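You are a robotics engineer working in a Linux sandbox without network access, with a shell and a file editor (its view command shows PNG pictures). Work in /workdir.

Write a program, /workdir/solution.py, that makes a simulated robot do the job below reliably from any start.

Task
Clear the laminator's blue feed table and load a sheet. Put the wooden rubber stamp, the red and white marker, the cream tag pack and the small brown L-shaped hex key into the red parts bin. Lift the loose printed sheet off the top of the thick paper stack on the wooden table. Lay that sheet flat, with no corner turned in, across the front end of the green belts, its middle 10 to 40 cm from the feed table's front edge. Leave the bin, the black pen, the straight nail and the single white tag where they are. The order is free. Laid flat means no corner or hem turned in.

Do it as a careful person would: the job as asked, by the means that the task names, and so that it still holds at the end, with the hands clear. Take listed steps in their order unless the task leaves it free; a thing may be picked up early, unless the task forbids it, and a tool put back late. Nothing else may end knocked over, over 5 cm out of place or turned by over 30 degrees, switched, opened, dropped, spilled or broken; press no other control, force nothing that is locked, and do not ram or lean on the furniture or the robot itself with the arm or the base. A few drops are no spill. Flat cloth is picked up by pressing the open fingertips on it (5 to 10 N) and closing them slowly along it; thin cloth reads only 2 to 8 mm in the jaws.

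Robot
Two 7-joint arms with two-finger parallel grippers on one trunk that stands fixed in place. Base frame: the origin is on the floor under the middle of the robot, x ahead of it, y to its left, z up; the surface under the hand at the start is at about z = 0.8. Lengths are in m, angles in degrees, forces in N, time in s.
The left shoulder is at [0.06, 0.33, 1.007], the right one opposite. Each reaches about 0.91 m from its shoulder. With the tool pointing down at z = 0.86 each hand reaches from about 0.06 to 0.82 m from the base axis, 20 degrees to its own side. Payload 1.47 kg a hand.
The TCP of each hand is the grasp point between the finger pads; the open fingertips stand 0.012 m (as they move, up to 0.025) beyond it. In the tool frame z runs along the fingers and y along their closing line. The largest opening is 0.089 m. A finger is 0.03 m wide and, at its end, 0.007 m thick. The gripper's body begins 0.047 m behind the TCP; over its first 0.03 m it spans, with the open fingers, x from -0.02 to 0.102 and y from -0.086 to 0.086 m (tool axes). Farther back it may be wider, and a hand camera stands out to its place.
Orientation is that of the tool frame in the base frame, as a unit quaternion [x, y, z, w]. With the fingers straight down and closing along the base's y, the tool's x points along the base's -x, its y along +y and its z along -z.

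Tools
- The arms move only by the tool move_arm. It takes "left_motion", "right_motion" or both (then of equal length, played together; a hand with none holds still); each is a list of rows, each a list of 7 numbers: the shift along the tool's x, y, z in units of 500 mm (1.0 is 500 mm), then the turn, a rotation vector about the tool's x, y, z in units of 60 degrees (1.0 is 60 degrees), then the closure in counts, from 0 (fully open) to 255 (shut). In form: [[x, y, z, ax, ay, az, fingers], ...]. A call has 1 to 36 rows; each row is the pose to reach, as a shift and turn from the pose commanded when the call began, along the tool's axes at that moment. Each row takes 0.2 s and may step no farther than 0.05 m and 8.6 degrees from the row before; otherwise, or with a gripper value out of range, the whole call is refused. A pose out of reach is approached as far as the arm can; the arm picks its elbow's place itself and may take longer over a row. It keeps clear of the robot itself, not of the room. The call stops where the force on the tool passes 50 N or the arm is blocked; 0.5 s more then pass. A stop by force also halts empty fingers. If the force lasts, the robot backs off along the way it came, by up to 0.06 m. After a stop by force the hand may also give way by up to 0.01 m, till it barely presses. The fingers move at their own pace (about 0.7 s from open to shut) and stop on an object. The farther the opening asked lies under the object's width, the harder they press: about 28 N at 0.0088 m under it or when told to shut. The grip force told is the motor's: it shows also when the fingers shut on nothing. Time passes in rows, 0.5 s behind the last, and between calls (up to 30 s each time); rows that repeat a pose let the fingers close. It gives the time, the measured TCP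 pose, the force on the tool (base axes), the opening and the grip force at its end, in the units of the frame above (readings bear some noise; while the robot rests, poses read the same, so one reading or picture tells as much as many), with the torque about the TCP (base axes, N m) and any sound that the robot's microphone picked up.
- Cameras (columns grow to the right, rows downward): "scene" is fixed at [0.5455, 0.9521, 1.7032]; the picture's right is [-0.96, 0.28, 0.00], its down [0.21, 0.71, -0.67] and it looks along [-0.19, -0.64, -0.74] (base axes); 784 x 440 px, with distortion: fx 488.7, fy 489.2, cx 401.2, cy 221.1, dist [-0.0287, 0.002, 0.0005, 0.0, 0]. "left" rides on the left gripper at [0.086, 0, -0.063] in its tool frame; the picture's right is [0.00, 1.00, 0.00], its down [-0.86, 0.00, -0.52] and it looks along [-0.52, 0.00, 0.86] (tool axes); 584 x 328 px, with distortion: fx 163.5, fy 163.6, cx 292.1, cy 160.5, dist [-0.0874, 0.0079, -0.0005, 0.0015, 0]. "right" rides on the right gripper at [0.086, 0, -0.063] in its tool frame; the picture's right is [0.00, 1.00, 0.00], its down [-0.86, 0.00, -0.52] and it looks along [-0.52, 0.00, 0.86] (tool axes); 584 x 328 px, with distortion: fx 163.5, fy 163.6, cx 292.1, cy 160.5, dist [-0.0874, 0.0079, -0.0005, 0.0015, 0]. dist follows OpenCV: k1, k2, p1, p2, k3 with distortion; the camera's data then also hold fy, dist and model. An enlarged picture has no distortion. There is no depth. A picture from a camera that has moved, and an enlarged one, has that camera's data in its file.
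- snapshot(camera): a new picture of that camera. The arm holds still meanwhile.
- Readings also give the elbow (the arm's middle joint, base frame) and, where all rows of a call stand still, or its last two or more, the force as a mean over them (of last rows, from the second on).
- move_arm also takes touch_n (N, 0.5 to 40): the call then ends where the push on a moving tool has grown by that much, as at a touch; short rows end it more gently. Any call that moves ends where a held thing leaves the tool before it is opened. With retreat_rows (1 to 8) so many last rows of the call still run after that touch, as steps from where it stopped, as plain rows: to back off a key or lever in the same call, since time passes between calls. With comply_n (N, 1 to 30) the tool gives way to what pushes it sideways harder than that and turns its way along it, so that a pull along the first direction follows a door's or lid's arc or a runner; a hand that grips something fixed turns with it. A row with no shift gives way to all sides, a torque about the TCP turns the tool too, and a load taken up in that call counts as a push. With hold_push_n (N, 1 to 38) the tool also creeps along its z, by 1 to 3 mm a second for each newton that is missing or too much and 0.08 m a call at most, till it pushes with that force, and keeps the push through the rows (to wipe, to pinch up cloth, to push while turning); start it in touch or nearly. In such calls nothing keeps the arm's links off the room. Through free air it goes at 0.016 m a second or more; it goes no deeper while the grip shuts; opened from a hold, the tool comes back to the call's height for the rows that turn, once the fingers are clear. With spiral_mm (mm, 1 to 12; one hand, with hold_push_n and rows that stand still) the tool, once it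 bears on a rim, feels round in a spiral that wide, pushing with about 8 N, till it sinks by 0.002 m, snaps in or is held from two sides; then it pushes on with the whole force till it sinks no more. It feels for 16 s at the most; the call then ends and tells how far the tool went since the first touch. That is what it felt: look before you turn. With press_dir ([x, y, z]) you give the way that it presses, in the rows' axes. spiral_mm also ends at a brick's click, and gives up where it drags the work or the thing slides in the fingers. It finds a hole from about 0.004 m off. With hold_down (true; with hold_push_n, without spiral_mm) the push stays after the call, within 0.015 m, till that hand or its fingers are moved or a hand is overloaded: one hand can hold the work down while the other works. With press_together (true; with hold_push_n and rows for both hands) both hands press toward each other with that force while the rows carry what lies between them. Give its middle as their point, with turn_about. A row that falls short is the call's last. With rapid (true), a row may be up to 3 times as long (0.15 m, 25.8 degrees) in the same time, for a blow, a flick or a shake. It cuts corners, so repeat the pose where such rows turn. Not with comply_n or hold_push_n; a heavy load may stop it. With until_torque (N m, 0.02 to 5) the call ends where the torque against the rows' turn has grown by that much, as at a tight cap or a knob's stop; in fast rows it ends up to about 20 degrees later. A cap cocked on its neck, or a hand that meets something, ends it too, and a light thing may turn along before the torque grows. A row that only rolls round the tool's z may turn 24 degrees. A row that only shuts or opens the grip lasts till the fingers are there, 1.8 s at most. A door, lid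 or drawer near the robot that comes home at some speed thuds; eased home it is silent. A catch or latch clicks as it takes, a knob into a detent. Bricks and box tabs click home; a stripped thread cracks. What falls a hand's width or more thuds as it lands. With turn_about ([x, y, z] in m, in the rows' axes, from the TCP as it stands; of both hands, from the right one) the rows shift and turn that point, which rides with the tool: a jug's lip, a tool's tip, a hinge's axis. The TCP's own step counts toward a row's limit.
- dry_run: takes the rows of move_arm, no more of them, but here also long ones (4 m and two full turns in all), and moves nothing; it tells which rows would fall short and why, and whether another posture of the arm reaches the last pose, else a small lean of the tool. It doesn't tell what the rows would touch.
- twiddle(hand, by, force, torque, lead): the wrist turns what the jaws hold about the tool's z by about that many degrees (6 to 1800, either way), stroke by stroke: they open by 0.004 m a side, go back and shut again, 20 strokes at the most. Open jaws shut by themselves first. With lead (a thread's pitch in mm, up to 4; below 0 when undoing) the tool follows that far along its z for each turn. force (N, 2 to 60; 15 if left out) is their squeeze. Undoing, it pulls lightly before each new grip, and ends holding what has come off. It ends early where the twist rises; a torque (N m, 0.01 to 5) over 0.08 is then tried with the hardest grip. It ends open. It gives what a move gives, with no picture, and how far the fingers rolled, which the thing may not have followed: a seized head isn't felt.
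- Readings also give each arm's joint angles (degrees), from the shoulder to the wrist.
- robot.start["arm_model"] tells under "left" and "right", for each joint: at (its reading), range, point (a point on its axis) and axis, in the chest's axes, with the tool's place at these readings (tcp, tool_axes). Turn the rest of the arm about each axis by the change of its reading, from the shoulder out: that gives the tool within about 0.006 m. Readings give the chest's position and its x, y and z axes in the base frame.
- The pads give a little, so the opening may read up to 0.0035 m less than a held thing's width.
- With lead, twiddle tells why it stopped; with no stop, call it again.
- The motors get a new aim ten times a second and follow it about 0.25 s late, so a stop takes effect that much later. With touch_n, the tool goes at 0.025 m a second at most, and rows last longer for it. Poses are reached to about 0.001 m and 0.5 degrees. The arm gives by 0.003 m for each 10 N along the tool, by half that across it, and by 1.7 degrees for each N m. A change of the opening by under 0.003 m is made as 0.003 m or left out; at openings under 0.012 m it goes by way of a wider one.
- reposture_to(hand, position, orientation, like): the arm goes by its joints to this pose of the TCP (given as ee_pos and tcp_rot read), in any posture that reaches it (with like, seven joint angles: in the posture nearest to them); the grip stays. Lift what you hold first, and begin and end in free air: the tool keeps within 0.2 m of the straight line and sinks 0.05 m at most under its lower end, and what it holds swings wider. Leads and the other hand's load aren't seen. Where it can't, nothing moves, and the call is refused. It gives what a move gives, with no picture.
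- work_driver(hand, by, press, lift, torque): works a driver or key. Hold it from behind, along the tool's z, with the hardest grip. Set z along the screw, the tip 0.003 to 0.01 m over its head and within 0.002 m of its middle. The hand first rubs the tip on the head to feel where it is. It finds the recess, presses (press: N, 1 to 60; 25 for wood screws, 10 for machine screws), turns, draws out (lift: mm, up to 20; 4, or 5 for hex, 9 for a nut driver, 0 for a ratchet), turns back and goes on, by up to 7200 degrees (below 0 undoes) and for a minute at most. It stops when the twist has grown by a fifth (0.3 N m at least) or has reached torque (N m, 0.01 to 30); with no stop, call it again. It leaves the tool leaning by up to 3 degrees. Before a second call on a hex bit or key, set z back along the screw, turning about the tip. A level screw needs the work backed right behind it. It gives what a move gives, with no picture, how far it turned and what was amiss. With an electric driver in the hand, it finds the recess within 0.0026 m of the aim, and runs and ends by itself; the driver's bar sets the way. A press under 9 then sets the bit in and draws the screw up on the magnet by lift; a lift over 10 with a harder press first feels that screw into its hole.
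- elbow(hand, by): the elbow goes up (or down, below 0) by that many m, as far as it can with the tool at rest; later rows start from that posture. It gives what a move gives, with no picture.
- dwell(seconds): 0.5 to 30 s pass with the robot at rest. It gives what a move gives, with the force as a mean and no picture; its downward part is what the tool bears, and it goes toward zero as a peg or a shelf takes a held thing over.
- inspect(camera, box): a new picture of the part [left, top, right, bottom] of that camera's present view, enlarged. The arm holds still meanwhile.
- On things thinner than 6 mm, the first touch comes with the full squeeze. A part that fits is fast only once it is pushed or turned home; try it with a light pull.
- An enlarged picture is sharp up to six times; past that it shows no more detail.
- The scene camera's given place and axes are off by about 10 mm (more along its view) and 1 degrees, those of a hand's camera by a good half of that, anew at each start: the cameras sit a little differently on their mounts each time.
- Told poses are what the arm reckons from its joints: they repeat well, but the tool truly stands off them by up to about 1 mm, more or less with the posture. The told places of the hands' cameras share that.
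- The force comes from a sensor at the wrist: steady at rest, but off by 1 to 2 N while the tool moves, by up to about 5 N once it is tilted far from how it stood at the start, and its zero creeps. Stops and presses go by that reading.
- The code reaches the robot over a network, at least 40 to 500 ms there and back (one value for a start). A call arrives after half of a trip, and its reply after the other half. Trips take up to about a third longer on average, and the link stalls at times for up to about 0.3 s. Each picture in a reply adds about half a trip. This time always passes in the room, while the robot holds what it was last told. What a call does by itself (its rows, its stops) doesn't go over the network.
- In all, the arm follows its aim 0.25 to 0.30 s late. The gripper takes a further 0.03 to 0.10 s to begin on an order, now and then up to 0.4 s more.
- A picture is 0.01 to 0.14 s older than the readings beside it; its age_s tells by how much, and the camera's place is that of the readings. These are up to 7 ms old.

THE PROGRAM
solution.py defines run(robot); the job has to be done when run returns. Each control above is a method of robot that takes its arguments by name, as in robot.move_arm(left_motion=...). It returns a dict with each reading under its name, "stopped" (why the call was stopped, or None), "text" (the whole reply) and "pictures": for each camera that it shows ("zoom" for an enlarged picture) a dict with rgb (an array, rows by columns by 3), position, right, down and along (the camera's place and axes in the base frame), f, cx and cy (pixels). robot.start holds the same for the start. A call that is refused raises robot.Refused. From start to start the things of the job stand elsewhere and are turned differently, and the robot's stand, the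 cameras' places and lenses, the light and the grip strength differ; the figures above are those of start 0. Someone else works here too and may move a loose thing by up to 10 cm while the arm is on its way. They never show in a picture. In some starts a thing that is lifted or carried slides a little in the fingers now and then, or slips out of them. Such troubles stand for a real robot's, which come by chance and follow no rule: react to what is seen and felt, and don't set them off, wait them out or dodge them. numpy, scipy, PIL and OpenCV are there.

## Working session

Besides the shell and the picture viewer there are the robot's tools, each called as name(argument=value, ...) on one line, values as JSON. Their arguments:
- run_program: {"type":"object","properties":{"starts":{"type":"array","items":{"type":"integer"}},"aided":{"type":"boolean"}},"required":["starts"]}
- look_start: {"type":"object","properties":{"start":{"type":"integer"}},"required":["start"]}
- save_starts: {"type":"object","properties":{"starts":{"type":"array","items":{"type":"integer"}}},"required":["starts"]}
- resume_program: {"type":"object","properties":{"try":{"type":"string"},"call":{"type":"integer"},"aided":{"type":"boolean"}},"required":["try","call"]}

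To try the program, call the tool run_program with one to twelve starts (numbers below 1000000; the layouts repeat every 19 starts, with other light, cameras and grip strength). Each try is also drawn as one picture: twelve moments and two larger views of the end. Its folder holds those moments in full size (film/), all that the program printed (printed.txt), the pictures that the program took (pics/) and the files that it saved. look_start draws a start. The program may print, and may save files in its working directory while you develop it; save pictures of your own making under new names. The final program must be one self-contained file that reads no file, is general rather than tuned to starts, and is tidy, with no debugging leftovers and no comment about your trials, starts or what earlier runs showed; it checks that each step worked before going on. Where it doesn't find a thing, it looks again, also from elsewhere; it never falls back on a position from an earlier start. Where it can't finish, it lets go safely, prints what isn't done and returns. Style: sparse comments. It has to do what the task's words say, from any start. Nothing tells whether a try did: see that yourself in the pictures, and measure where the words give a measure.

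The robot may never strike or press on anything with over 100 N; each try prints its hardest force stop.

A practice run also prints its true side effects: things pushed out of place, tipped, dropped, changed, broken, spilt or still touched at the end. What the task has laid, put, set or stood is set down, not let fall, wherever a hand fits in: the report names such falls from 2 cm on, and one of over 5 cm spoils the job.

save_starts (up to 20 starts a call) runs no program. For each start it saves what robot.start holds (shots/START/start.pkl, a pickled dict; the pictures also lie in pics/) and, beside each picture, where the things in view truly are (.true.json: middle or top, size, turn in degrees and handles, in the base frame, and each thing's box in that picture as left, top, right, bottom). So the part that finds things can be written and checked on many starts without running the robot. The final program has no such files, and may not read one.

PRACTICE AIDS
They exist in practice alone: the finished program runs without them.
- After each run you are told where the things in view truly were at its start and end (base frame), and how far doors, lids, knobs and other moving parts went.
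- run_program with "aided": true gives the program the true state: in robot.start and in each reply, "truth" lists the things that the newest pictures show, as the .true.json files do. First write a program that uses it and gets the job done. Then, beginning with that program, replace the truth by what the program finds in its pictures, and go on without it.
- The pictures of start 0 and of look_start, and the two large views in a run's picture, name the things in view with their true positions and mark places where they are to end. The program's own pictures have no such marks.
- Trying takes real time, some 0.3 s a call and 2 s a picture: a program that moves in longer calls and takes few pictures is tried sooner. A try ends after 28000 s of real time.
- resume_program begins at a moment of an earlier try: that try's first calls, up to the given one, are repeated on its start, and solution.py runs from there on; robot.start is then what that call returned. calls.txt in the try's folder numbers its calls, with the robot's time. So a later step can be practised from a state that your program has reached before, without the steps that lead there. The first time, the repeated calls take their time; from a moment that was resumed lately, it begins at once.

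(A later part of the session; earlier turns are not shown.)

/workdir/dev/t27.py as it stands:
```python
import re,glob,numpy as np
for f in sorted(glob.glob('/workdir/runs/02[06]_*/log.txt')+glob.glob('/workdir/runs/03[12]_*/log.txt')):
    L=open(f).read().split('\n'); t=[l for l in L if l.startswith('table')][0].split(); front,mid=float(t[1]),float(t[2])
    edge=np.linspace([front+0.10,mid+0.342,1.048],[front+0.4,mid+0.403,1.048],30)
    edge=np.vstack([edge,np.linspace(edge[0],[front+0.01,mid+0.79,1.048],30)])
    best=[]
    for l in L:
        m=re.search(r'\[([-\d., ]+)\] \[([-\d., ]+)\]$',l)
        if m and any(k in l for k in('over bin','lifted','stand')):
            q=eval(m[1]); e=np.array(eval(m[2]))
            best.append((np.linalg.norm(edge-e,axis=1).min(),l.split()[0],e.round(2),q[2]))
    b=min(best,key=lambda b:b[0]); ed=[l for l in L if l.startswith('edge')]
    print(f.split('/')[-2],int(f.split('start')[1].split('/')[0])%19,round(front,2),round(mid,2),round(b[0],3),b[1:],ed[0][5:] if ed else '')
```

```bash
cd /workdir && python3 dev/t27.py; ls runs/032_*; grep -E "^W|over bin|put|stand" runs/032_start32/log.txt | cut -c1-260 | head -150
```

```text
020_start114 0 0.19 0.11 0.17 ('over', array([0.33, 0.32, 1.14]), 65.5) [  0.4418   0.4876   1.0449 101.3099]
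020_start115 1 0.19 0.21 0.256 ('over', array([0.3 , 0.34, 1.18]), 30.0) [  0.4418   0.5872   1.0456 101.411 ]
020_start116 2 0.19 0.11 0.214 ('over', array([0.3 , 0.28, 1.17]), 13.9) [  0.4419   0.4855   1.0462 101.3953]
020_start117 3 0.19 0.12 0.191 ('over', array([0.32, 0.3 , 1.16]), 35.2) [  0.4419   0.4873   1.0461 101.4966]
020_start118 4 0.19 0.17 0.232 ('over', array([0.31, 0.31, 1.17]), 25.2) [  0.4418   0.538    1.0459 101.3099]
020_start119 5 0.19 0.15 0.222 ('over', array([0.29, 0.33, 1.2 ]), 30.4) [  0.4428   0.537    1.0471 101.4451]
020_start120 6 0.19 0.17 0.232 ('over', array([0.3 , 0.31, 1.18]), 24.1) [  0.4427   0.5367   1.0488 101.3099]
020_start121 7 0.19 0.11 0.198 ('over', array([0.31, 0.3 , 1.16]), 28.7) [  0.4414   0.4867   1.0471 101.489 ]
020_start126 12 0.19 0.12 0.154 ('over', array([0.32, 0.35, 1.15]), 70.2) [  0.4431   0.488    1.0431 101.5138]
020_start127 13 0.24 0.06 0.15 ('over', array([0.32, 0.28, 1.13]), 29.7) [  0.4936   0.4368   1.0431 101.5834]
020_start128 14 0.19 0.16 0.212 ('over', array([0.31, 0.34, 1.17]), 37.8) [  0.4428   0.5363   1.0464 101.5601]
020_start131 17 0.19 0.12 0.221 ('over', array([0.3 , 0.28, 1.18]), 24.3) [  0.4414   0.4875   1.047  101.3099]
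026_start122 8 0.19 0.12 0.202 ('over', array([0.31, 0.29, 1.16]), 45.7) [  0.4428   0.4879   1.0466 101.3099]
026_start123 9 0.19 0.17 0.23 ('over', array([0.31, 0.31, 1.17]), 36.5) [  0.4398   0.5381   1.0433 101.646 ]
026_start133 0 0.19 0.12 0.214 ('over', array([0.3 , 0.29, 1.17]), 17.1) [  0.4424   0.4866   1.0475 101.5278]
026_start134 1 0.19 0.22 0.253 ('over', array([0.3 , 0.34, 1.18]), 35.5) [  0.442    0.5877   1.045  101.7064]
026_start135 2 0.19 0.12 0.174 ('over', array([0.32, 0.32, 1.15]), 53.4) [  0.4412   0.4877   1.0457 101.3099]
026_start137 4 0.19 0.17 0.239 ('over', array([0.3 , 0.31, 1.18]), 18.9) [  0.4432   0.5373   1.0471 101.4493]
026_start138 5 0.19 0.16 0.256 ('over', array([0.3 , 0.29, 1.18]), 3.4) [  0.4421   0.5365   1.0464 101.489 ]
026_start140 7 0.19 0.11 0.199 ('over', array([0.31, 0.3 , 1.17]), 27.8) [  0.4409   0.4876   1.0446 101.3099]
026_start145 12 0.19 0.11 0.193 ('over', array([0.3 , 0.32, 1.18]), 34.1) [  0.4411   0.4875   1.0452 101.6845]
026_start146 13 0.24 0.06 0.151 ('over', array([0.32, 0.29, 1.14]), 29.5) [  0.4936   0.4364   1.0444 101.489 ]
026_start147 14 0.19 0.17 0.214 ('over', array([0.31, 0.34, 1.17]), 37.5) [  0.4416   0.5367   1.0479 101.1804]
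026_start150 17 0.19 0.11 0.217 ('over', array([0.31, 0.28, 1.17]), 27.6) [  0.4422   0.4875   1.0465 101.4025]
031_start19 0 0.19 0.12 0.239 ('over', array([0.28, 0.27, 1.2 ]), -7.0) 
031_start20 1 0.19 0.22 0.209 ('over', array([0.3 , 0.39, 1.18]), 52.8) 
031_start26 7 0.19 0.12 0.219 ('over', array([0.32, 0.26, 1.14]), 50.6) 
031_start32 13 0.24 0.06 0.156 ('over', array([0.32, 0.28, 1.14]), 26.1) 
031_start33 14 0.19 0.16 0.229 ('over', array([0.31, 0.31, 1.17]), 41.9) 
031_start39 1 0.19 0.22 0.238 ('lifted', array([0.22, 0.43, 1.24]), 55.9) 
032_start32 13 0.24 0.06 0.153 ('over', array([0.32, 0.28, 1.14]), 26.5) 
calls.txt
film
film.png
log.txt
pics
printed.txt
solution.py
W 2 rep t 6 tcp [0.4202 0.1495 1.2395] wrist [0.4211 0.2338 1.4717] elbow [0.052, 0.3549, 1.3029] q [36.2, -13.9, -17.1, 89.2, 15.0, 97.2, -67.6] SHEET [[0.445, 0.661, 1.048]]
W 3 play t 9 tcp [0.4944 0.0693 0.9896] wrist [0.4945 0.0688 1.2366] elbow [0.1299, 0.282, 1.2919] q [41.4, 6.4, -11.0, 105.6, 1.3, 68.2, -119.8] SHEET [[0.445, 0.661, 1.048]]
   stand -150 [41.4, 6.4, -11.0, 105.6, 1.3, 68.2, -119.8] [0.1299, 0.282, 1.2919]
W 4 play t 10 tcp [0.4956 0.0698 1.    ] wrist [0.4956 0.0698 1.247 ] elbow [0.1289, 0.2829, 1.2931] q [41.2, 6.2, -10.9, 104.2, 1.2, 69.8, -119.8] SHEET [[0.445, 0.661, 1.048]]
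W 5 play t 13 tcp [0.5148 0.0101 1.1204] wrist [0.515  0.095  1.3523] elbow [0.1359, 0.2821, 1.291] q [39.5, 7.6, -12.7, 87.0, 20.1, 77.0, -65.8] SHEET [[0.445, 0.661, 1.048]]
   stand -90 [39.5, 7.6, -12.7, 87.0, 20.1, 77.0, -65.8] [0.1359, 0.2821, 1.291]
W 6 play t 17 tcp [0.6655 0.0693 1.06  ] wrist [0.5263 0.0949 1.2624] elbow [0.151, 0.2569, 1.281] q [51.0, 13.6, -28.6, 100.8, -3.6, 33.2, 17.4] SHEET [[0.445, 0.661, 1.048]]
   stand -10 [51.0, 13.6, -28.6, 100.8, -3.6, 33.2, 17.4] [0.151, 0.2569, 1.281]
W 7 play t 20 tcp [0.3952 0.0205 1.2503] wrist [0.31   0.0215 1.4822] elbow [0.073, 0.3272, 1.3039] q [64.6, -8.4, -11.6, 83.7, -17.5, 91.6, 50.4] SHEET [[0.445, 0.661, 1.048]]
   stand 0 [64.6, -8.4, -11.6, 83.7, -17.5, 91.6, 50.4] [0.073, 0.3272, 1.3039]
W 8 play t 22 tcp [0.4953 0.0202 0.9794] wrist [ 0.4739 -0.0166  1.2227] elbow [0.1381, 0.2391, 1.28] q [58.3, 13.9, -21.1, 98.7, -5.2, 69.7, 99.5] SHEET [[0.445, 0.661, 1.048]]
   stand 60 [58.3, 13.9, -21.1, 98.7, -5.2, 69.7, 99.5] [0.1381, 0.2391, 1.28]
W 9 play t 24 tcp [0.4951 0.0203 1.0003] wrist [ 0.4737 -0.0165  1.2436] elbow [0.1362, 0.2431, 1.2811] q [58.2, 13.2, -21.0, 96.3, -5.4, 72.8, 99.2] SHEET [[0.445, 0.661, 1.048]]
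W 10 play t 26 tcp [0.515  0.1502 1.1203] wrist [0.5147 0.0666 1.3527] elbow [0.144, 0.257, 1.283] q [53.7, 12.4, -27.6, 78.4, -12.2, 99.2, 115.2] SHEET [[0.445, 0.661, 1.048]]
   stand 90 [53.7, 12.4, -27.6, 78.4, -12.2, 99.2, 115.2] [0.144, 0.257, 1.283]
W 11 play t 30 tcp [0.5131 0.1442 1.1198] wrist [0.5124 0.0602 1.3521] elbow [0.1441, 0.2549, 1.2831] q [54.0, 12.7, -27.3, 78.1, -12.1, 99.5, 115.7] SHEET [[0.445, 0.661, 1.048]]
   stand 90 [54.0, 12.7, -27.3, 78.1, -12.1, 99.5, 115.7] [0.1441, 0.2549, 1.2831]
W 12 play t 36 tcp [0.5123 0.0043 1.12  ] wrist [0.5134 0.0892 1.3519] elbow [0.1311, 0.2678, 1.2891] q [59.6, 9.1, -34.8, 86.6, 23.8, 78.0, -67.8] SHEET [[0.445, 0.661, 1.048]]
   stand -90 [59.6, 9.1, -34.8, 86.6, 23.8, 78.0, -67.8] [0.1311, 0.2678, 1.2891]
W 13 play t 44 tcp [0.3806 0.056  0.8976] wrist [0.3805 0.0555 1.1446] elbow [0.0899, 0.315, 1.3026] q [62.0, -4.2, -21.2, 133.5, -2.1, 50.5, 18.9]
W 14 play t 46 tcp [0.3806 0.0558 0.8775] wrist [0.3805 0.0553 1.1245] elbow [0.095, 0.3051, 1.302] q [61.8, -2.0, -21.2, 134.9, -1.1, 47.0, 16.7]
W 15 play t 48 tcp [0.381  0.0555 0.8312] wrist [0.3809 0.055  1.0782] elbow [0.109, 0.2781, 1.2957] q [61.1, 3.9, -20.5, 137.4, 2.0, 38.9, 14.4]
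W 16 play t 51 tcp [0.3812 0.0552 0.826 ] wrist [0.3811 0.0547 1.073 ] elbow [0.1122, 0.275, 1.2951] q [61.0, 4.8, -20.3, 137.6, 2.6, 38.0, 14.0]
W 17 play t 52 tcp [0.3811 0.055  0.8259] wrist [0.3809 0.054  1.0729] elbow [0.112, 0.2739, 1.2951] q [61.0, 4.9, -20.3, 137.5, 2.5, 38.0, 14.1]
W 18 play t 54 tcp [0.3811 0.0539 0.8266] wrist [0.3811 0.0539 1.0736] elbow [0.112, 0.2739, 1.2951] q [60.9, 4.8, -20.2, 137.4, 2.7, 38.1, 13.8] SHEET [[0.445, 0.661, 1.048]]
W 19 play t 56 tcp [0.3805 0.0554 0.8441] wrist [0.3805 0.0554 1.0911] elbow [0.1048, 0.2871, 1.298] q [60.7, 2.1, -20.1, 137.0, 1.0, 41.1, 15.1]
W 20 play t 58 tcp [0.3803 0.0555 0.9743] wrist [0.3802 0.055  1.2213] elbow [0.0739, 0.338, 1.3042] q [59.3, -9.7, -17.7, 125.7, -3.3, 63.6, 19.1]
W 21 play t 62 tcp [0.8108 0.0798 1.0008] wrist [0.7129 0.1397 1.2195] elbow [0.308, 0.2329, 1.1411] q [25.7, 53.8, -22.2, 43.1, 28.8, 59.8, 4.5]
   over bin 0.6551724137931034 [25.7, 53.8, -22.2, 43.1, 28.8, 59.8, 4.5] [0.308, 0.2329, 1.1411]
W 22 play t 68 tcp [0.8106 0.0795 0.8668] wrist [0.7127 0.1394 1.0855] elbow [0.308, 0.2152, 1.124] q [28.8, 57.2, -21.1, 59.3, 34.8, 41.7, -3.0]
W 23 play t 70 tcp [0.8106 0.0795 0.8534] wrist [0.7127 0.1394 1.0721] elbow [0.31, 0.2138, 1.1199] q [28.7, 58.2, -20.6, 59.6, 35.1, 40.4, -3.5]
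   put [ 0.      0.     -0.0014] 0.0216 [0.0, -0.1, -0.2]
W 24 play t 72 tcp [0.8104 0.0794 0.853 ] wrist [0.7115 0.1388 1.0714] elbow [0.3088, 0.2142, 1.1199] q [28.8, 58.0, -20.6, 60.1, 35.1, 39.9, -3.6] SHEET [[0.445, 0.661, 1.048]]
W 25 play t 74 tcp [0.8104 0.0794 0.8833] wrist [0.7115 0.1388 1.1017] elbow [0.3061, 0.2159, 1.1311] q [28.9, 55.9, -21.3, 59.1, 33.8, 42.9, -2.2]
W 26 play t 76 tcp [0.8104 0.0798 1.0156] wrist [0.7115 0.1392 1.234 ] elbow [0.3089, 0.2349, 1.139] q [25.2, 54.2, -22.5, 39.9, 28.6, 62.2, 5.4]
W 27 play t 77 tcp [0.6623 0.0659 1.0594] wrist [0.5225 0.0901 1.2616] elbow [0.1431, 0.2429, 1.279] q [63.0, 15.4, -41.4, 101.1, 2.0, 33.2, 14.6]
   stand -10 [63.0, 15.4, -41.4, 101.1, 2.0, 33.2, 14.6] [0.1431, 0.2429, 1.279]
W 28 play t 81 tcp [0.5133 0.0054 1.1204] wrist [0.5132 0.09   1.3525] elbow [0.1329, 0.2739, 1.2901] q [51.3, 8.3, -25.4, 86.7, 21.9, 77.4, -66.7]
   stand -90 [51.3, 8.3, -25.4, 86.7, 21.9, 77.4, -66.7] [0.1329, 0.2739, 1.2901]
W 29 play t 87 tcp [0.512  0.1452 1.1198] wrist [0.5125 0.0616 1.3522] elbow [0.145, 0.2581, 1.283] q [50.9, 12.3, -23.6, 78.1, -12.7, 99.8, 116.4]
   stand 90 [50.9, 12.3, -23.6, 78.1, -12.7, 99.8, 116.4] [0.145, 0.2581, 1.283]
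W 30 play t 96 tcp [ 0.5449 -0.0823  0.902 ] wrist [ 0.4495 -0.0321  1.1243] elbow [0.1691, 0.2189, 1.2609] q [48.1, 21.3, -7.4, 110.2, -8.6, 23.7, 21.9] SHEET [[0.445, 0.661, 1.048]]
W 31 play t 98 tcp [ 0.5452 -0.0822  0.8822] wrist [ 0.4498 -0.0321  1.1045] elbow [0.1742, 0.2128, 1.256] q [48.1, 23.3, -7.5, 110.9, -8.9, 21.0, 22.5]
W 32 play t 100 tcp [ 0.5455 -0.0822  0.8365] wrist [ 0.4501 -0.0321  1.0588] elbow [0.1892, 0.1968, 1.2399] q [48.2, 28.3, -8.0, 111.9, -9.5, 15.0, 23.8]
W 33 play t 102 tcp [ 0.5454 -0.0822  0.8321] wrist [ 0.45   -0.0321  1.0544] elbow [0.1899, 0.195, 1.2388] q [48.3, 28.9, -8.0, 112.0, -9.6, 14.4, 23.9]
W 34 play t 104 tcp [ 0.5454 -0.0822  0.8322] wrist [ 0.45   -0.0321  1.0545] elbow [0.1899, 0.195, 1.2388] q [48.3, 28.9, -8.0, 112.0, -9.6, 14.4, 23.9]
W 35 play t 106 tcp [ 0.5452 -0.0819  0.8526] wrist [ 0.4498 -0.0318  1.0749] elbow [0.1829, 0.2029, 1.246] q [48.1, 26.4, -7.7, 111.8, -9.4, 17.0, 23.4]
W 36 play t 107 tcp [ 0.5452 -0.082   0.9785] wrist [ 0.4498 -0.0319  1.2008] elbow [0.151, 0.24, 1.2761] q [47.1, 15.4, -5.9, 105.0, -7.9, 34.7, 20.3] SHEET [[0.445, 0.661, 1.048]]
W 37 play t 108 tcp [ 0.5451 -0.0821  0.9856] wrist [ 0.4497 -0.032   1.2079] elbow [0.1502, 0.2409, 1.276] q [47.1, 15.0, -5.9, 104.4, -7.8, 35.7, 20.1]
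W 38 play t 110 tcp [ 0.6446 -0.0281  0.9856] wrist [0.5569 0.039  1.2065] elbow [0.203, 0.2462, 1.254] q [30.3, 23.8, 0.7, 92.3, 4.3, 37.6, -21.1]
W 39 play t 111 tcp [ 0.6444 -0.0287  0.9858] wrist [0.5431 0.0741 1.1863] elbow [0.1969, 0.262, 1.262] q [23.9, 20.9, 7.4, 101.2, 15.7, 24.2, -32.8]
W 40 play t 113 tcp [ 0.6444 -0.0288  0.9858] wrist [0.5431 0.074  1.1863] elbow [0.1969, 0.262, 1.262] q [23.8, 20.9, 7.4, 101.2, 15.7, 24.2, -32.8]
W 41 play t 115 tcp [ 0.6444 -0.0289  0.9859] wrist [0.5431 0.0739 1.1864] elbow [0.1969, 0.262, 1.262] q [23.8, 20.9, 7.4, 101.2, 15.7, 24.2, -32.8]
W 42 play t 118 tcp [ 0.6444 -0.0289  0.9858] wrist [0.5431 0.0739 1.1863] elbow [0.1969, 0.262, 1.262] q [23.8, 20.9, 7.4, 101.2, 15.7, 24.2, -32.8] SHEET [[0.445, 0.661, 1.048]]
W 43 play t 119 tcp [ 0.6441 -0.0288  1.0003] wrist [0.5428 0.074  1.2008] elbow [0.1929, 0.2639, 1.265] q [24.0, 19.9, 7.1, 100.1, 15.1, 26.2, -32.0]
W 44 play t 121 tcp [0.6627 0.0663 1.06  ] wrist [0.5221 0.0911 1.2615] elbow [0.156, 0.2721, 1.2831] q [37.3, 12.1, -12.9, 101.1, -11.2, 33.4, 23.2]
   stand -10 [37.3, 12.1, -12.9, 101.1, -11.2, 33.4, 23.2] [0.156, 0.2721, 1.2831]
W 45 play t 124 tcp [0.5124 0.0059 1.1202] wrist [0.5126 0.0915 1.3519] elbow [0.1379, 0.2882, 1.2911] q [28.3, 7.3, 0.1, 87.4, 18.3, 76.1, -64.3]
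   stand -90 [28.3, 7.3, 0.1, 87.4, 18.3, 76.1, -64.3] [0.1379, 0.2882, 1.2911]
W 46 play t 130 tcp [0.5123 0.1463 1.1196] wrist [0.5121 0.0627 1.352 ] elbow [0.156, 0.2779, 1.284] q [25.8, 11.3, 6.2, 78.2, -18.2, 100.9, 120.5]
   stand 90 [25.8, 11.3, 6.2, 78.2, -18.2, 100.9, 120.5] [0.156, 0.2779, 1.284]
W 47 play t 139 tcp [ 0.6369 -0.0188  0.9019] wrist [0.5598 0.0729 1.1179] elbow [0.2371, 0.2759, 1.24] q [11.2, 28.8, 20.6, 102.4, 2.7, 23.4, -24.9]
W 48 play t 141 tcp [ 0.6351 -0.0179  0.8815] wrist [0.559  0.0743 1.0976] elbow [0.244, 0.2752, 1.2349] q [11.0, 30.4, 20.8, 103.6, 2.6, 20.8, -25.9] SHEET [[0.445, 0.661, 1.048]]
W 49 play t 144 tcp [ 0.6354 -0.0181  0.836 ] wrist [0.5594 0.0742 1.0521] elbow [0.262, 0.27, 1.217] q [11.8, 35.3, 19.9, 104.3, 1.7, 15.3, -26.3]
W 50 play t 146 tcp [ 0.6357 -0.0182  0.8314] wrist [0.5597 0.0741 1.0475] elbow [0.2631, 0.269, 1.215] q [11.9, 35.9, 19.8, 104.3, 1.6, 14.8, -26.3]
W 51 play t 148 tcp [ 0.6358 -0.0182  0.8315] wrist [0.5592 0.0743 1.0474] elbow [0.2629, 0.2689, 1.2163] q [11.9, 35.9, 19.8, 104.3, 1.6, 14.8, -26.3]
W 52 play t 149 tcp [ 0.6355 -0.0181  0.8521] wrist [0.5595 0.0742 1.0682] elbow [0.255, 0.272, 1.224] q [11.5, 33.5, 20.3, 104.2, 2.0, 17.2, -26.1]
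W 53 play t 151 tcp [ 0.6355 -0.0182  0.9783] wrist [0.5589 0.0743 1.1942] elbow [0.213, 0.2831, 1.258] q [9.8, 22.8, 22.2, 97.7, 3.8, 33.8, -24.5]
W 54 play t 153 tcp [0.7954 0.0492 0.985 ] wrist [0.7224 0.1568 1.195 ] elbow [0.3231, 0.2849, 1.1391] q [4.6, 54.6, 26.5, 46.8, -1.9, 56.2, -66.3] SHEET [[0.445, 0.661, 1.048]]
   over bin 0.75 [4.6, 54.6, 26.5, 46.8, -1.9, 56.2, -66.3] [0.3231, 0.2849, 1.1391]
W 55 play t 160 tcp [0.7951 0.0489 0.8531] wrist [0.722  0.1563 1.0631] elbow [0.3361, 0.295, 1.1141] q [2.5, 59.8, 26.4, 60.1, -1.9, 38.9, -69.9]
W 56 play t 162 tcp [0.7949 0.0489 0.8382] wrist [0.7216 0.1561 1.0483] elbow [0.3378, 0.2939, 1.1082] q [2.5, 61.1, 26.3, 60.3, -2.0, 37.5, -70.4]
   put [ 0.      0.     -0.0028] 0.0168 [0.2, -0.6, 0.2]
W 57 play t 164 tcp [0.7949 0.0489 0.8382] wrist [0.7216 0.1561 1.0483] elbow [0.3378, 0.2939, 1.1082] q [2.5, 61.0, 26.3, 60.3, -2.0, 37.5, -70.4]
W 58 play t 166 tcp [0.7946 0.0488 0.868 ] wrist [0.7213 0.156  1.0781] elbow [0.3331, 0.2951, 1.1202] q [2.5, 58.6, 26.5, 59.7, -1.9, 40.3, -69.5]
W 59 play t 168 tcp [0.7947 0.0494 1.0007] wrist [0.7214 0.1566 1.2108] elbow [0.3228, 0.2821, 1.138] q [5.3, 54.7, 26.3, 43.8, -2.0, 58.8, -65.8]
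W 60 play t 171 tcp [0.6622 0.0663 1.0602] wrist [0.5224 0.0903 1.2624] elbow [0.162, 0.2849, 1.283] q [22.2, 11.9, 3.6, 100.6, -17.3, 34.7, 26.9] SHEET [[0.445, 0.661, 1.043]]
   stand -10 [22.2, 11.9, 3.6, 100.6, -17.3, 34.7, 26.9] [0.162, 0.2849, 1.283]
W 61 play t 174 tcp [0.5126 0.0054 1.1196] wrist [0.5117 0.0907 1.3514] elbow [0.1421, 0.2951, 1.291] q [13.6, 7.4, 16.4, 87.7, 15.8, 75.3, -62.7]
   stand -90 [13.6, 7.4, 16.4, 87.7, 15.8, 75.3, -62.7] [0.1421, 0.2951, 1.291]
W 62 play t 180 tcp [0.512  0.146  1.1197] wrist [0.5129 0.0633 1.3525] elbow [0.1619, 0.2871, 1.2831] q [13.3, 12.0, 21.0, 77.9, -20.8, 101.7, 122.2]
   stand 90 [13.3, 12.0, 21.0, 77.9, -20.8, 101.7, 122.2] [0.1619, 0.2871, 1.2831]
W 63 play t 187 tcp [0.5121 0.1294 0.9067] wrist [0.4183 0.1046 1.1338] elbow [0.1062, 0.3058, 1.3002] q [9.6, -0.1, 18.2, 133.5, -29.5, 32.6, 65.7]
W 64 play t 189 tcp [0.5117 0.1288 0.8869] wrist [0.4179 0.104  1.114 ] elbow [0.1182, 0.3041, 1.298] q [9.6, 2.2, 18.0, 134.3, -33.2, 30.2, 69.2]
W 65 play t 192 tcp [0.512  0.1284 0.8407] wrist [0.4182 0.1036 1.0678] elbow [0.15, 0.299, 1.2891] q [10.5, 8.7, 15.9, 134.8, -43.8, 25.2, 78.8]
W 66 play t 194 tcp [0.5118 0.1288 0.8369] wrist [0.418 0.104 1.064] elbow [0.1521, 0.2981, 1.288] q [10.6, 9.2, 15.6, 134.8, -44.7, 24.8, 79.6] SHEET [[0.445, 0.661, 1.043]]
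W 67 play t 196 tcp [0.5118 0.1289 0.8371] wrist [0.4179 0.104  1.0642] elbow [0.1521, 0.2981, 1.288] q [10.6, 9.2, 15.6, 134.8, -44.8, 24.9, 79.7]
W 68 play t 197 tcp [0.5117 0.1285 0.8566] wrist [0.4178 0.1036 1.0837] elbow [0.138, 0.3009, 1.2929] q [10.1, 6.3, 16.7, 134.8, -40.0, 26.8, 75.3]
W 69 play t 199 tcp [0.5117 0.1286 0.9829] wrist [0.4178 0.1037 1.21  ] elbow [0.07, 0.3121, 1.3041] q [10.8, -7.1, 18.0, 127.9, -19.9, 43.6, 56.5]
W 70 play t 200 tcp [0.5114 0.129  0.9913] wrist [0.4175 0.1041 1.2184] elbow [0.067, 0.3122, 1.3039] q [10.9, -7.7, 17.9, 127.2, -19.2, 44.7, 55.7]
W 71 play t 202 tcp [0.6812 0.0905 0.992 ] wrist [0.585  0.1278 1.2164] elbow [0.2109, 0.299, 1.2621] q [5.4, 21.3, 18.3, 95.2, -10.1, 40.0, 3.3]
W 72 play t 203 tcp [0.6811 0.09   0.9909] wrist [0.5712 0.1658 1.1987] elbow [0.2019, 0.314, 1.2682] q [-2.2, 19.1, 24.2, 103.4, 1.9, 27.5, -7.9] SHEET [[0.445, 0.661, 1.043]]
W 73 play t 205 tcp [0.681  0.0901 0.9911] wrist [0.5716 0.1659 1.1992] elbow [0.2019, 0.314, 1.2682] q [-2.2, 19.0, 24.2, 103.4, 1.9, 27.5, -7.9]
W 74 play t 208 tcp [0.681  0.0901 0.9911] wrist [0.5716 0.1659 1.1992] elbow [0.201, 0.314, 1.2679] q [-2.2, 19.0, 24.2, 103.4, 1.9, 27.5, -7.9]
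W 75 play t 210 tcp [0.6811 0.0902 0.9911] wrist [0.5717 0.166  1.1992] elbow [0.201, 0.314, 1.2679] q [-2.2, 19.0, 24.2, 103.4, 1.9, 27.5, -7.9]
W 76 play t 211 tcp [0.6809 0.0905 0.9997] wrist [0.5715 0.1663 1.2078] elbow [0.1989, 0.314, 1.2699] q [-2.3, 18.5, 24.3, 102.8, 2.1, 28.7, -7.9]
W 77 play t 212 tcp [0.6623 0.0658 1.0604] wrist [0.5222 0.0907 1.2623] elbow [0.1671, 0.2931, 1.2819] q [13.1, 12.3, 13.6, 100.4, -20.7, 35.1, 29.2]
   stand -10 [13.1, 12.3, 13.6, 100.4, -20.7, 35.1, 29.2] [0.1671, 0.2931, 1.2819]
W 78 play t 216 tcp [0.5126 0.0058 1.1199] wrist [0.5121 0.0914 1.3516] elbow [0.1441, 0.3, 1.291] q [3.9, 7.7, 27.1, 88.0, 14.3, 74.8, -61.9] SHEET [[0.445, 0.661, 1.043]]
   stand -90 [3.9, 7.7, 27.1, 88.0, 14.3, 74.8, -61.9] [0.1441, 0.3, 1.291]
W 79 play t 221 tcp [0.5124 0.1461 1.1201] wrist [0.5118 0.0622 1.3524] elbow [0.169, 0.2969, 1.282] q [0.6, 13.6, 36.9, 77.8, -24.4, 102.8, 124.7]
   stand 90 [0.6, 13.6, 36.9, 77.8, -24.4, 102.8, 124.7] [0.169, 0.2969, 1.282]
W 80 play t 230 tcp [0.5182 0.2156 0.9436] wrist [0.4554 0.1401 1.1702] elbow [0.094, 0.308, 1.302] q [-8.9, -2.9, 31.1, 127.3, -27.1, 51.2, 89.2]
W 81 play t 232 tcp [0.5174 0.2163 0.9237] wrist [0.4551 0.1409 1.1505] elbow [0.1029, 0.3089, 1.3009] q [-8.9, -1.1, 31.1, 129.0, -29.4, 48.6, 91.7]
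W 82 play t 234 tcp [0.5173 0.2161 0.8781] wrist [0.455  0.1407 1.1049] elbow [0.13, 0.314, 1.296] q [-8.6, 4.3, 30.4, 131.2, -36.6, 43.7, 98.7]
W 83 play t 236 tcp [0.5175 0.2157 0.8741] wrist [0.4552 0.1403 1.1009] elbow [0.133, 0.3139, 1.2952] q [-8.5, 4.9, 30.3, 131.2, -37.3, 43.3, 99.4]
W 84 play t 238 tcp [0.5176 0.2157 0.8743] wrist [0.4555 0.1399 1.101 ] elbow [0.133, 0.3139, 1.2952] q [-8.5, 4.9, 30.3, 131.2, -37.3, 43.3, 99.4] SHEET [[0.445, 0.661, 1.043]]
W 85 play t 240 tcp [0.5178 0.2159 0.8944] wrist [0.4551 0.1403 1.121 ] elbow [0.1199, 0.3121, 1.2981] q [-8.5, 2.3, 30.5, 130.5, -33.8, 45.3, 96.1]
W 86 play t 242 tcp [0.5176 0.2165 1.0206] wrist [0.4549 0.1409 1.2472] elbow [0.0681, 0.305, 1.304] q [-7.4, -8.0, 29.3, 119.8, -20.9, 61.5, 81.5]
W 87 play t 243 tcp [0.5172 0.2167 1.0254] wrist [0.4547 0.1417 1.2523] elbow [0.0672, 0.3051, 1.3039] q [-7.4, -8.2, 29.3, 119.2, -20.6, 62.2, 81.1]
W 88 play t 245 tcp [0.6639 0.1161 1.0254] wrist [0.5716 0.0832 1.2521] elbow [0.212, 0.3049, 1.2619] q [-1.1, 21.9, 31.5, 88.0, -32.8, 60.1, 60.9]
W 89 play t 246 tcp [0.6638 0.1162 1.0256] wrist [0.5977 0.0795 1.2607] elbow [0.2349, 0.3019, 1.2461] q [-0.6, 27.7, 33.9, 78.3, -32.0, 70.8, 59.0]
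W 90 play t 248 tcp [0.6644 0.1163 1.0256] wrist [0.5983 0.0796 1.2607] elbow [0.236, 0.302, 1.246] q [-0.5, 27.8, 33.9, 78.1, -32.1, 70.9, 58.9] SHEET [[0.445, 0.661, 1.043]]
W 91 play t 250 tcp [0.6644 0.1163 1.0256] wrist [0.5983 0.0796 1.2607] elbow [0.236, 0.302, 1.246] q [-0.5, 27.8, 33.9, 78.1, -32.1, 70.9, 58.9]
W 92 play t 252 tcp [0.6648 0.1161 1.0257] wrist [0.5987 0.0794 1.2608] elbow [0.236, 0.302, 1.246] q [-0.5, 27.8, 33.9, 78.1, -32.1, 70.9, 58.9]
W 93 play t 254 tcp [0.6628 0.0661 1.0599] wrist [0.5229 0.09   1.2621] elbow [0.181, 0.3181, 1.2792] q [-10.3, 15.5, 40.1, 99.4, -32.0, 38.0, 36.4]
   stand -10 [-10.3, 15.5, 40.1, 99.4, -32.0, 38.0, 36.4] [0.181, 0.3181, 1.2792]
W 94 play t 258 tcp [0.5126 0.0058 1.1196] wrist [0.5123 0.0914 1.3513] elbow [0.169, 0.336, 1.2842] q [-30.0, 15.6, 68.7, 88.3, 1.7, 73.5, -53.9]
W 95 rep t 260 tcp [0.5131 0.0048 1.1199] wrist [0.5134 0.0897 1.3518] elbow [0.138, 0.283, 1.2897] q [36.2, 7.7, -8.5, 86.9, 19.4, 76.6, -65.1]
   stand -90 [36.2, 7.7, -8.5, 86.9, 19.4, 76.6, -65.1] [0.138, 0.283, 1.2897]
W 96 play t 266 tcp [0.5134 0.1439 1.1205] wrist [0.5136 0.0603 1.3529] elbow [0.155, 0.2711, 1.283] q [32.6, 11.8, -1.6, 77.5, -16.9, 100.8, 119.0] SHEET [[0.445, 0.661, 1.043]]
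   stand 90 [32.6, 11.8, -1.6, 77.5, -16.9, 100.8, 119.0] [0.155, 0.2711, 1.283]
W 97 play t 273 tcp [0.6622 0.1161 0.9601] wrist [0.577  0.1256 1.1918] elbow [0.1989, 0.279, 1.2649] q [19.6, 19.6, 1.4, 99.4, -8.2, 41.6, 19.9]
W 98 play t 275 tcp [0.6612 0.115  0.9403] wrist [0.576  0.1239 1.172 ] elbow [0.203, 0.277, 1.2628] q [19.8, 20.7, 1.2, 101.2, -8.7, 38.7, 20.6]
W 99 play t 277 tcp [0.661  0.1157 0.8944] wrist [0.5758 0.1251 1.126 ] elbow [0.217, 0.272, 1.2532] q [20.0, 24.1, 0.7, 104.3, -9.7, 32.3, 21.8]
W 100 play t 279 tcp [0.6612 0.1151 0.8904] wrist [0.576  0.1245 1.122 ] elbow [0.2188, 0.2719, 1.2519] q [20.0, 24.4, 0.6, 104.4, -9.8, 31.8, 21.9]
W 101 play t 281 tcp [0.6611 0.1149 0.8904] wrist [0.5759 0.124  1.122 ] elbow [0.218, 0.2711, 1.252] q [20.3, 24.5, 0.4, 104.4, -10.0, 31.9, 22.5]
W 102 play t 283 tcp [0.6612 0.1148 0.9105] wrist [0.576  0.1239 1.1421] elbow [0.212, 0.2741, 1.2569] q [20.1, 22.8, 0.7, 103.2, -9.5, 34.6, 22.0] SHEET [[0.445, 0.661, 1.043]]
W 103 play t 285 tcp [0.6611 0.1153 1.0365] wrist [0.5759 0.1244 1.2681] elbow [0.1861, 0.2831, 1.273] q [19.7, 16.6, 1.8, 90.9, -7.3, 53.1, 19.0]
W 104 play t 286 tcp [0.7459 0.0636 1.041 ] wrist [0.6589 0.065  1.2722] elbow [0.278, 0.2361, 1.1869] q [23.3, 42.7, 0.5, 50.0, -8.7, 68.4, 25.5]
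   over bin 0.8636363636363636 [23.3, 42.7, 0.5, 50.0, -8.7, 68.4, 25.5] [0.278, 0.2361, 1.1869]
W 105 play t 293 tcp [0.7462 0.0635 0.9137] wrist [0.6592 0.0649 1.1449] elbow [0.279, 0.236, 1.1851] q [23.2, 43.1, -0.2, 70.2, -10.1, 48.0, 28.7]
W 106 play t 296 tcp [0.7461 0.0638 0.8961] wrist [0.6591 0.0652 1.1273] elbow [0.2819, 0.235, 1.182] q [23.2, 43.9, -0.4, 71.7, -10.3, 45.6, 29.1]
   put [ 0.      0.0002 -0.0059] 0.0381 [0.5, -0.3, 0.3]
W 107 play t 298 tcp [0.7461 0.0639 0.8961] wrist [0.6591 0.0653 1.1273] elbow [0.2819, 0.235, 1.182] q [23.2, 43.9, -0.4, 71.7, -10.3, 45.6, 29.1]
W 108 play t 299 tcp [0.746  0.0637 0.9264] wrist [0.659  0.0651 1.1576] elbow [0.2771, 0.2368, 1.1881] q [23.2, 42.4, -0.2, 69.3, -9.9, 49.5, 28.4] SHEET [[0.445, 0.661, 1.043]]
W 109 play t 301 tcp [0.7462 0.0637 1.0565] wrist [0.6592 0.0652 1.2877] elbow [0.2819, 0.2341, 1.1811] q [23.4, 44.2, 0.3, 45.0, -8.4, 71.8, 24.9]
W 110 play t 302 tcp [0.6623 0.0648 1.0606] wrist [0.523  0.0896 1.2631] elbow [0.162, 0.2819, 1.2831] q [25.2, 12.1, 0.4, 100.3, -15.8, 34.7, 25.9]
   stand -10 [25.2, 12.1, 0.4, 100.3, -15.8, 34.7, 25.9] [0.162, 0.2819, 1.2831]
W 111 play t 306 tcp [0.5129 0.0043 1.1203] wrist [0.5135 0.0895 1.3521] elbow [0.1429, 0.293, 1.2909] q [16.4, 7.7, 13.4, 87.2, 16.2, 75.7, -63.0]
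   stand -90 [16.4, 7.7, 13.4, 87.2, 16.2, 75.7, -63.0] [0.1429, 0.293, 1.2909]
W 112 play t 312 tcp [0.5127 0.1441 1.1202] wrist [0.5124 0.0591 1.3521] elbow [0.1619, 0.2831, 1.2828] q [16.5, 12.2, 17.9, 77.4, -20.9, 101.9, 122.0]
   stand 90 [16.5, 12.2, 17.9, 77.4, -20.9, 101.9, 122.0] [0.1619, 0.2831, 1.2828]
W 113 play t 318 tcp [0.5466 0.0981 0.8995] wrist [0.5131 0.0715 1.1428] elbow [0.1791, 0.2891, 1.277] q [11.2, 15.2, 18.8, 111.4, -18.0, 51.8, 78.1]
W 114 play t 320 tcp [0.5468 0.0988 0.8792] wrist [0.5132 0.0744 1.1227] elbow [0.1859, 0.2889, 1.2729] q [10.8, 16.7, 18.7, 113.1, -18.9, 48.3, 75.5] SHEET [[0.445, 0.661, 1.043]]
W 115 play t 323 tcp [0.5469 0.0991 0.833 ] wrist [0.5132 0.0747 1.0765] elbow [0.2059, 0.283, 1.262] q [11.9, 21.2, 17.0, 115.0, -22.2, 42.4, 78.4]
W 116 play t 325 tcp [0.5473 0.0987 0.8297] wrist [0.513  0.0746 1.0731] elbow [0.2081, 0.283, 1.2608] q [12.0, 21.6, 16.9, 115.1, -22.5, 41.9, 78.7]
W 117 play t 327 tcp [0.5472 0.0989 0.8297] wrist [0.5129 0.0748 1.0731] elbow [0.2081, 0.283, 1.2608] q [12.0, 21.5, 16.9, 115.1, -22.5, 41.9, 78.7]
W 118 play t 328 tcp [0.5472 0.0987 0.8498] wrist [0.5129 0.0746 1.0932] elbow [0.1991, 0.285, 1.2672] q [11.7, 19.4, 17.5, 114.4, -20.9, 44.4, 77.3]
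W 119 play t 330 tcp [0.5474 0.0984 0.9762] wrist [0.5131 0.0743 1.2196] elbow [0.156, 0.2941, 1.2869] q [11.0, 10.2, 19.2, 104.8, -13.9, 62.0, 70.5]
```

```bash
cd /workdir && cat src/c_view.py
```

```text
# ---------------------------------------------------------------- shapes

def block(x, y, z):
    return np.array([(a, b, c) for a in x for b in y for c in z], float)


def rod(start, end, radius):
    angle = np.linspace(0, 2 * np.pi, 12, endpoint=False)[:, None]
    axis = np.subtract(end, start) / np.linalg.norm(np.subtract(end, start))
    ring = radius * (np.cos(angle) * np.array([0, 1, 0]) + np.sin(angle) * np.cross(axis, [0, 1, 0]))
    return np.vstack([ring + start, ring + end])


def ball(centre, radius):
    k = np.arange(80) + 0.5
    z, angle = 1 - k / 40, 2.39996 * k
    return centre + radius * np.c_[np.sqrt(1 - z * z) * np.cos(angle), np.sqrt(1 - z * z) * np.sin(angle), z]


def placed(points, pose):
    """Points of a thing at pose (x, y, z, turn)."""
    return points @ turn("Z", pose[3]).T + pose[:3]


def path(*corners, spacing=0.008):
    return np.vstack([line(a, b, spacing)[:-1] for a, b in zip(corners, corners[1:])] + [corners[-1]])


def fingertip(width):
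    """How far the fingertips stand beyond the TCP at an opening."""
    return np.sqrt(0.055 ** 2 - (width / 2 - 0.009) ** 2) - 0.03


def hand_parts(width):
    """Points on the hand's edges in tool axes: both pads, both linkages, the body, then what lies out of view."""
    y, z = width / 2, fingertip(width)
    swing = np.arcsin((y - 0.009) / 0.055) + 0.485
    knee = np.array([0.009, 0.035 + 0.056 * np.sin(swing), 0.056 * np.cos(swing) - 0.091])
    root = (0.016, y + 0.014, z - 0.04)
    pad = path((0.016, y, z - 0.02), (0.016, y, z), (0.016, y + 0.007, z), (0.016, y + 0.013, z - 0.009), root)
    link = path((0.016, y, z - 0.04), root, knee + [0.003, -0.004, 0.005], knee, (0.009, 0.045, -0.075))
    body = path((0.024, 0.0, -0.047), (0.022, 0.048, -0.048), (0.028, 0.049, -0.08), spacing=0.012)
    rest = np.vstack([path((0.03, 0.049, -0.095), (0.036, 0.04, -0.15), (0.035, 0.035, -0.3), spacing=0.02) * [s, 1, 1]
                      for s in (1, -1)]
                     + [path((-0.03, 0.02, -0.08), (-0.058, 0.02, -0.08), (-0.058, 0.02, -0.12), spacing=0.012),
                        path((0.035, 0.006, -0.108), (0.075, 0.014, -0.072), (0.097, 0.014, -0.058), (0.11, 0.014, -0.08))])

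    def mirrored(points, axis):
        return np.vstack([points, points * (1 - 2 * np.eye(3)[axis])])

    fingers = [mirrored(part, 0) * [1, side, 1] for part in (pad, link) for side in (1, -1)]
    return fingers + [mirrored(mirrored(body, 0), 1), mirrored(rest, 1)]


# ---------------------------------------------------------------- pictures

class View:
    """A picture with its camera; `mount` is the camera's shift and turn from its told place."""

    def __init__(self, picture, mount=np.zeros(6)):
        self.rgb = picture["rgb"]
        self.h, self.w = self.rgb.shape[:2]
        self.focal = np.array([picture["f"], picture.get("fy", picture["f"])])
        self.centre = np.array([picture["cx"], picture["cy"]])
        self.dist = np.array(picture.get("dist", np.zeros(5)), float)
        axes = np.c_[picture["right"], picture["down"], picture["along"]]
        self.told = np.array(picture["position"], float), Rot.from_matrix(axes).as_matrix()
        self.hand = []
        self.correct(mount)

    def correct(self, mount):
        p, R = self.told
        self.p, self.R = p + R @ mount[:3], R @ Rot.from_rotvec(mount[3:6]).as_matrix()

    def project(self, points):
        d = (np.asarray(points, float) - self.p) @ self.R
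        depth = np.maximum(d[..., 2], 1e-3)
        x, y = (d[..., 0] / depth).clip(-9, 9), (d[..., 1] / depth).clip(-9, 9)
        k1, k2, p1, p2, _ = self.dist
        r2 = x * x + y * y
        gain = np.maximum(1 + k1 * r2 + k2 * r2 * r2, 0.6)
        u = x * gain + 2 * p1 * x * y + p2 * (r2 + 2 * x * x)
        v = y * gain + 2 * p2 * x * y + p1 * (r2 + 2 * y * y)
        return (np.stack([u, v], -1) * self.focal + self.centre).clip(-9000, 9000)

    def rays(self, pixels):
        flat = ((np.asarray(pixels, float) - self.centre) / self.focal).reshape(-1, 1, 2)
        flat = cv2.undistortPointsIter(flat, np.eye(3), self.dist, None, None, (3, 30, 1e-8)).reshape(-1, 2)
        return np.c_[flat, np.ones(len(flat))]

    def on_plane(self, pixels, z):
        d = self.rays(pixels) @ self.R.T
        return self.p + d * (z - self.p[2]) / np.minimum(d[:, 2:], -1e-3)

    def overhead(self, image, xs, ys, z):
        """The image as seen from above on the plane z: rows run along x, columns along y."""
        uv = self.project(np.stack(np.broadcast_arrays(xs[:, None], ys, z), -1)).astype(np.float32)
        return cv2.remap(image.astype(np.float32), uv[..., 0], uv[..., 1], cv2.INTER_LINEAR)

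    def box(self, points):
        uv = self.project(points).reshape(-1, 2)
        size = np.array([self.w - 1, self.h - 1])
        low = uv.min(0).clip(0, size - 20)
        return np.r_[low, uv.max(0).clip(low + 20, size)].tolist()

    def outline(self, pieces):
        """Mask of convex pieces, as (window of the picture, mask within it)."""
        if self.dist.any():
            pieces = [np.linspace(p[:, None], p, 7).reshape(-1, 3) if len(p) <= 8 else p for p in pieces]
        polygons = [self.project(piece) for piece in pieces]
        every, size = np.vstack(polygons), [self.w - 1, self.h - 1]
        low, high = np.floor(every.min(0)).clip(0, size).astype(int), np.ceil(every.max(0)).clip(0, size).astype(int) + 1
        mask = np.zeros((high - low)[::-1], np.uint8)
        for polygon in polygons:
            cv2.fillConvexPoly(mask, cv2.convexHull(np.round((polygon - low) * 16).astype(np.int32)), 1, cv2.LINE_8, 4)
        return np.s_[low[1]:high[1], low[0]:high[0]], mask.astype(bool)

    def cover(self, pieces, margin):
        """Mask of convex pieces, grown by an angle in radians."""
        mask = np.zeros((self.h, self.w), np.uint8)
        if len(pieces):
            window, part = self.outline(pieces)
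            mask[window] = part
        return cv2.dilate(mask, np.ones((2 * int(margin * self.focal[0] + 1) + 1,) * 2, np.uint8)).astype(bool)


class Eye:
    """The camera on a hand."""

    def __init__(self, arm):
        self.arm, self.mount, self.white = arm, np.zeros(6), np.ones(3, np.float32)
        self.lens = View(arm.robot.start["pictures"][arm.side])
        p, R = self.lens.told
        self.seat = arm.R.T @ (p - arm.p), arm.R.T @ R

    def look(self, points=None):
        """The whole view, or an enlarged part that holds the points."""
        arm = self.arm
        if points is None:
            picture = arm.robot.snapshot(camera=arm.side)["pictures"][arm.side]
        else:
            self.lens.told = arm.p + arm.R @ self.seat[0], arm.R @ self.seat[1]
            self.lens.correct(self.mount)
            picture = arm.robot.inspect(camera=arm.side, box=self.lens.box(points))["pictures"]["zoom"]
        view = View(picture, self.mount)
        view.hand = [part @ arm.R.T + arm.p for part in hand_parts(arm.read("opening"))[:5]]
        return view
```

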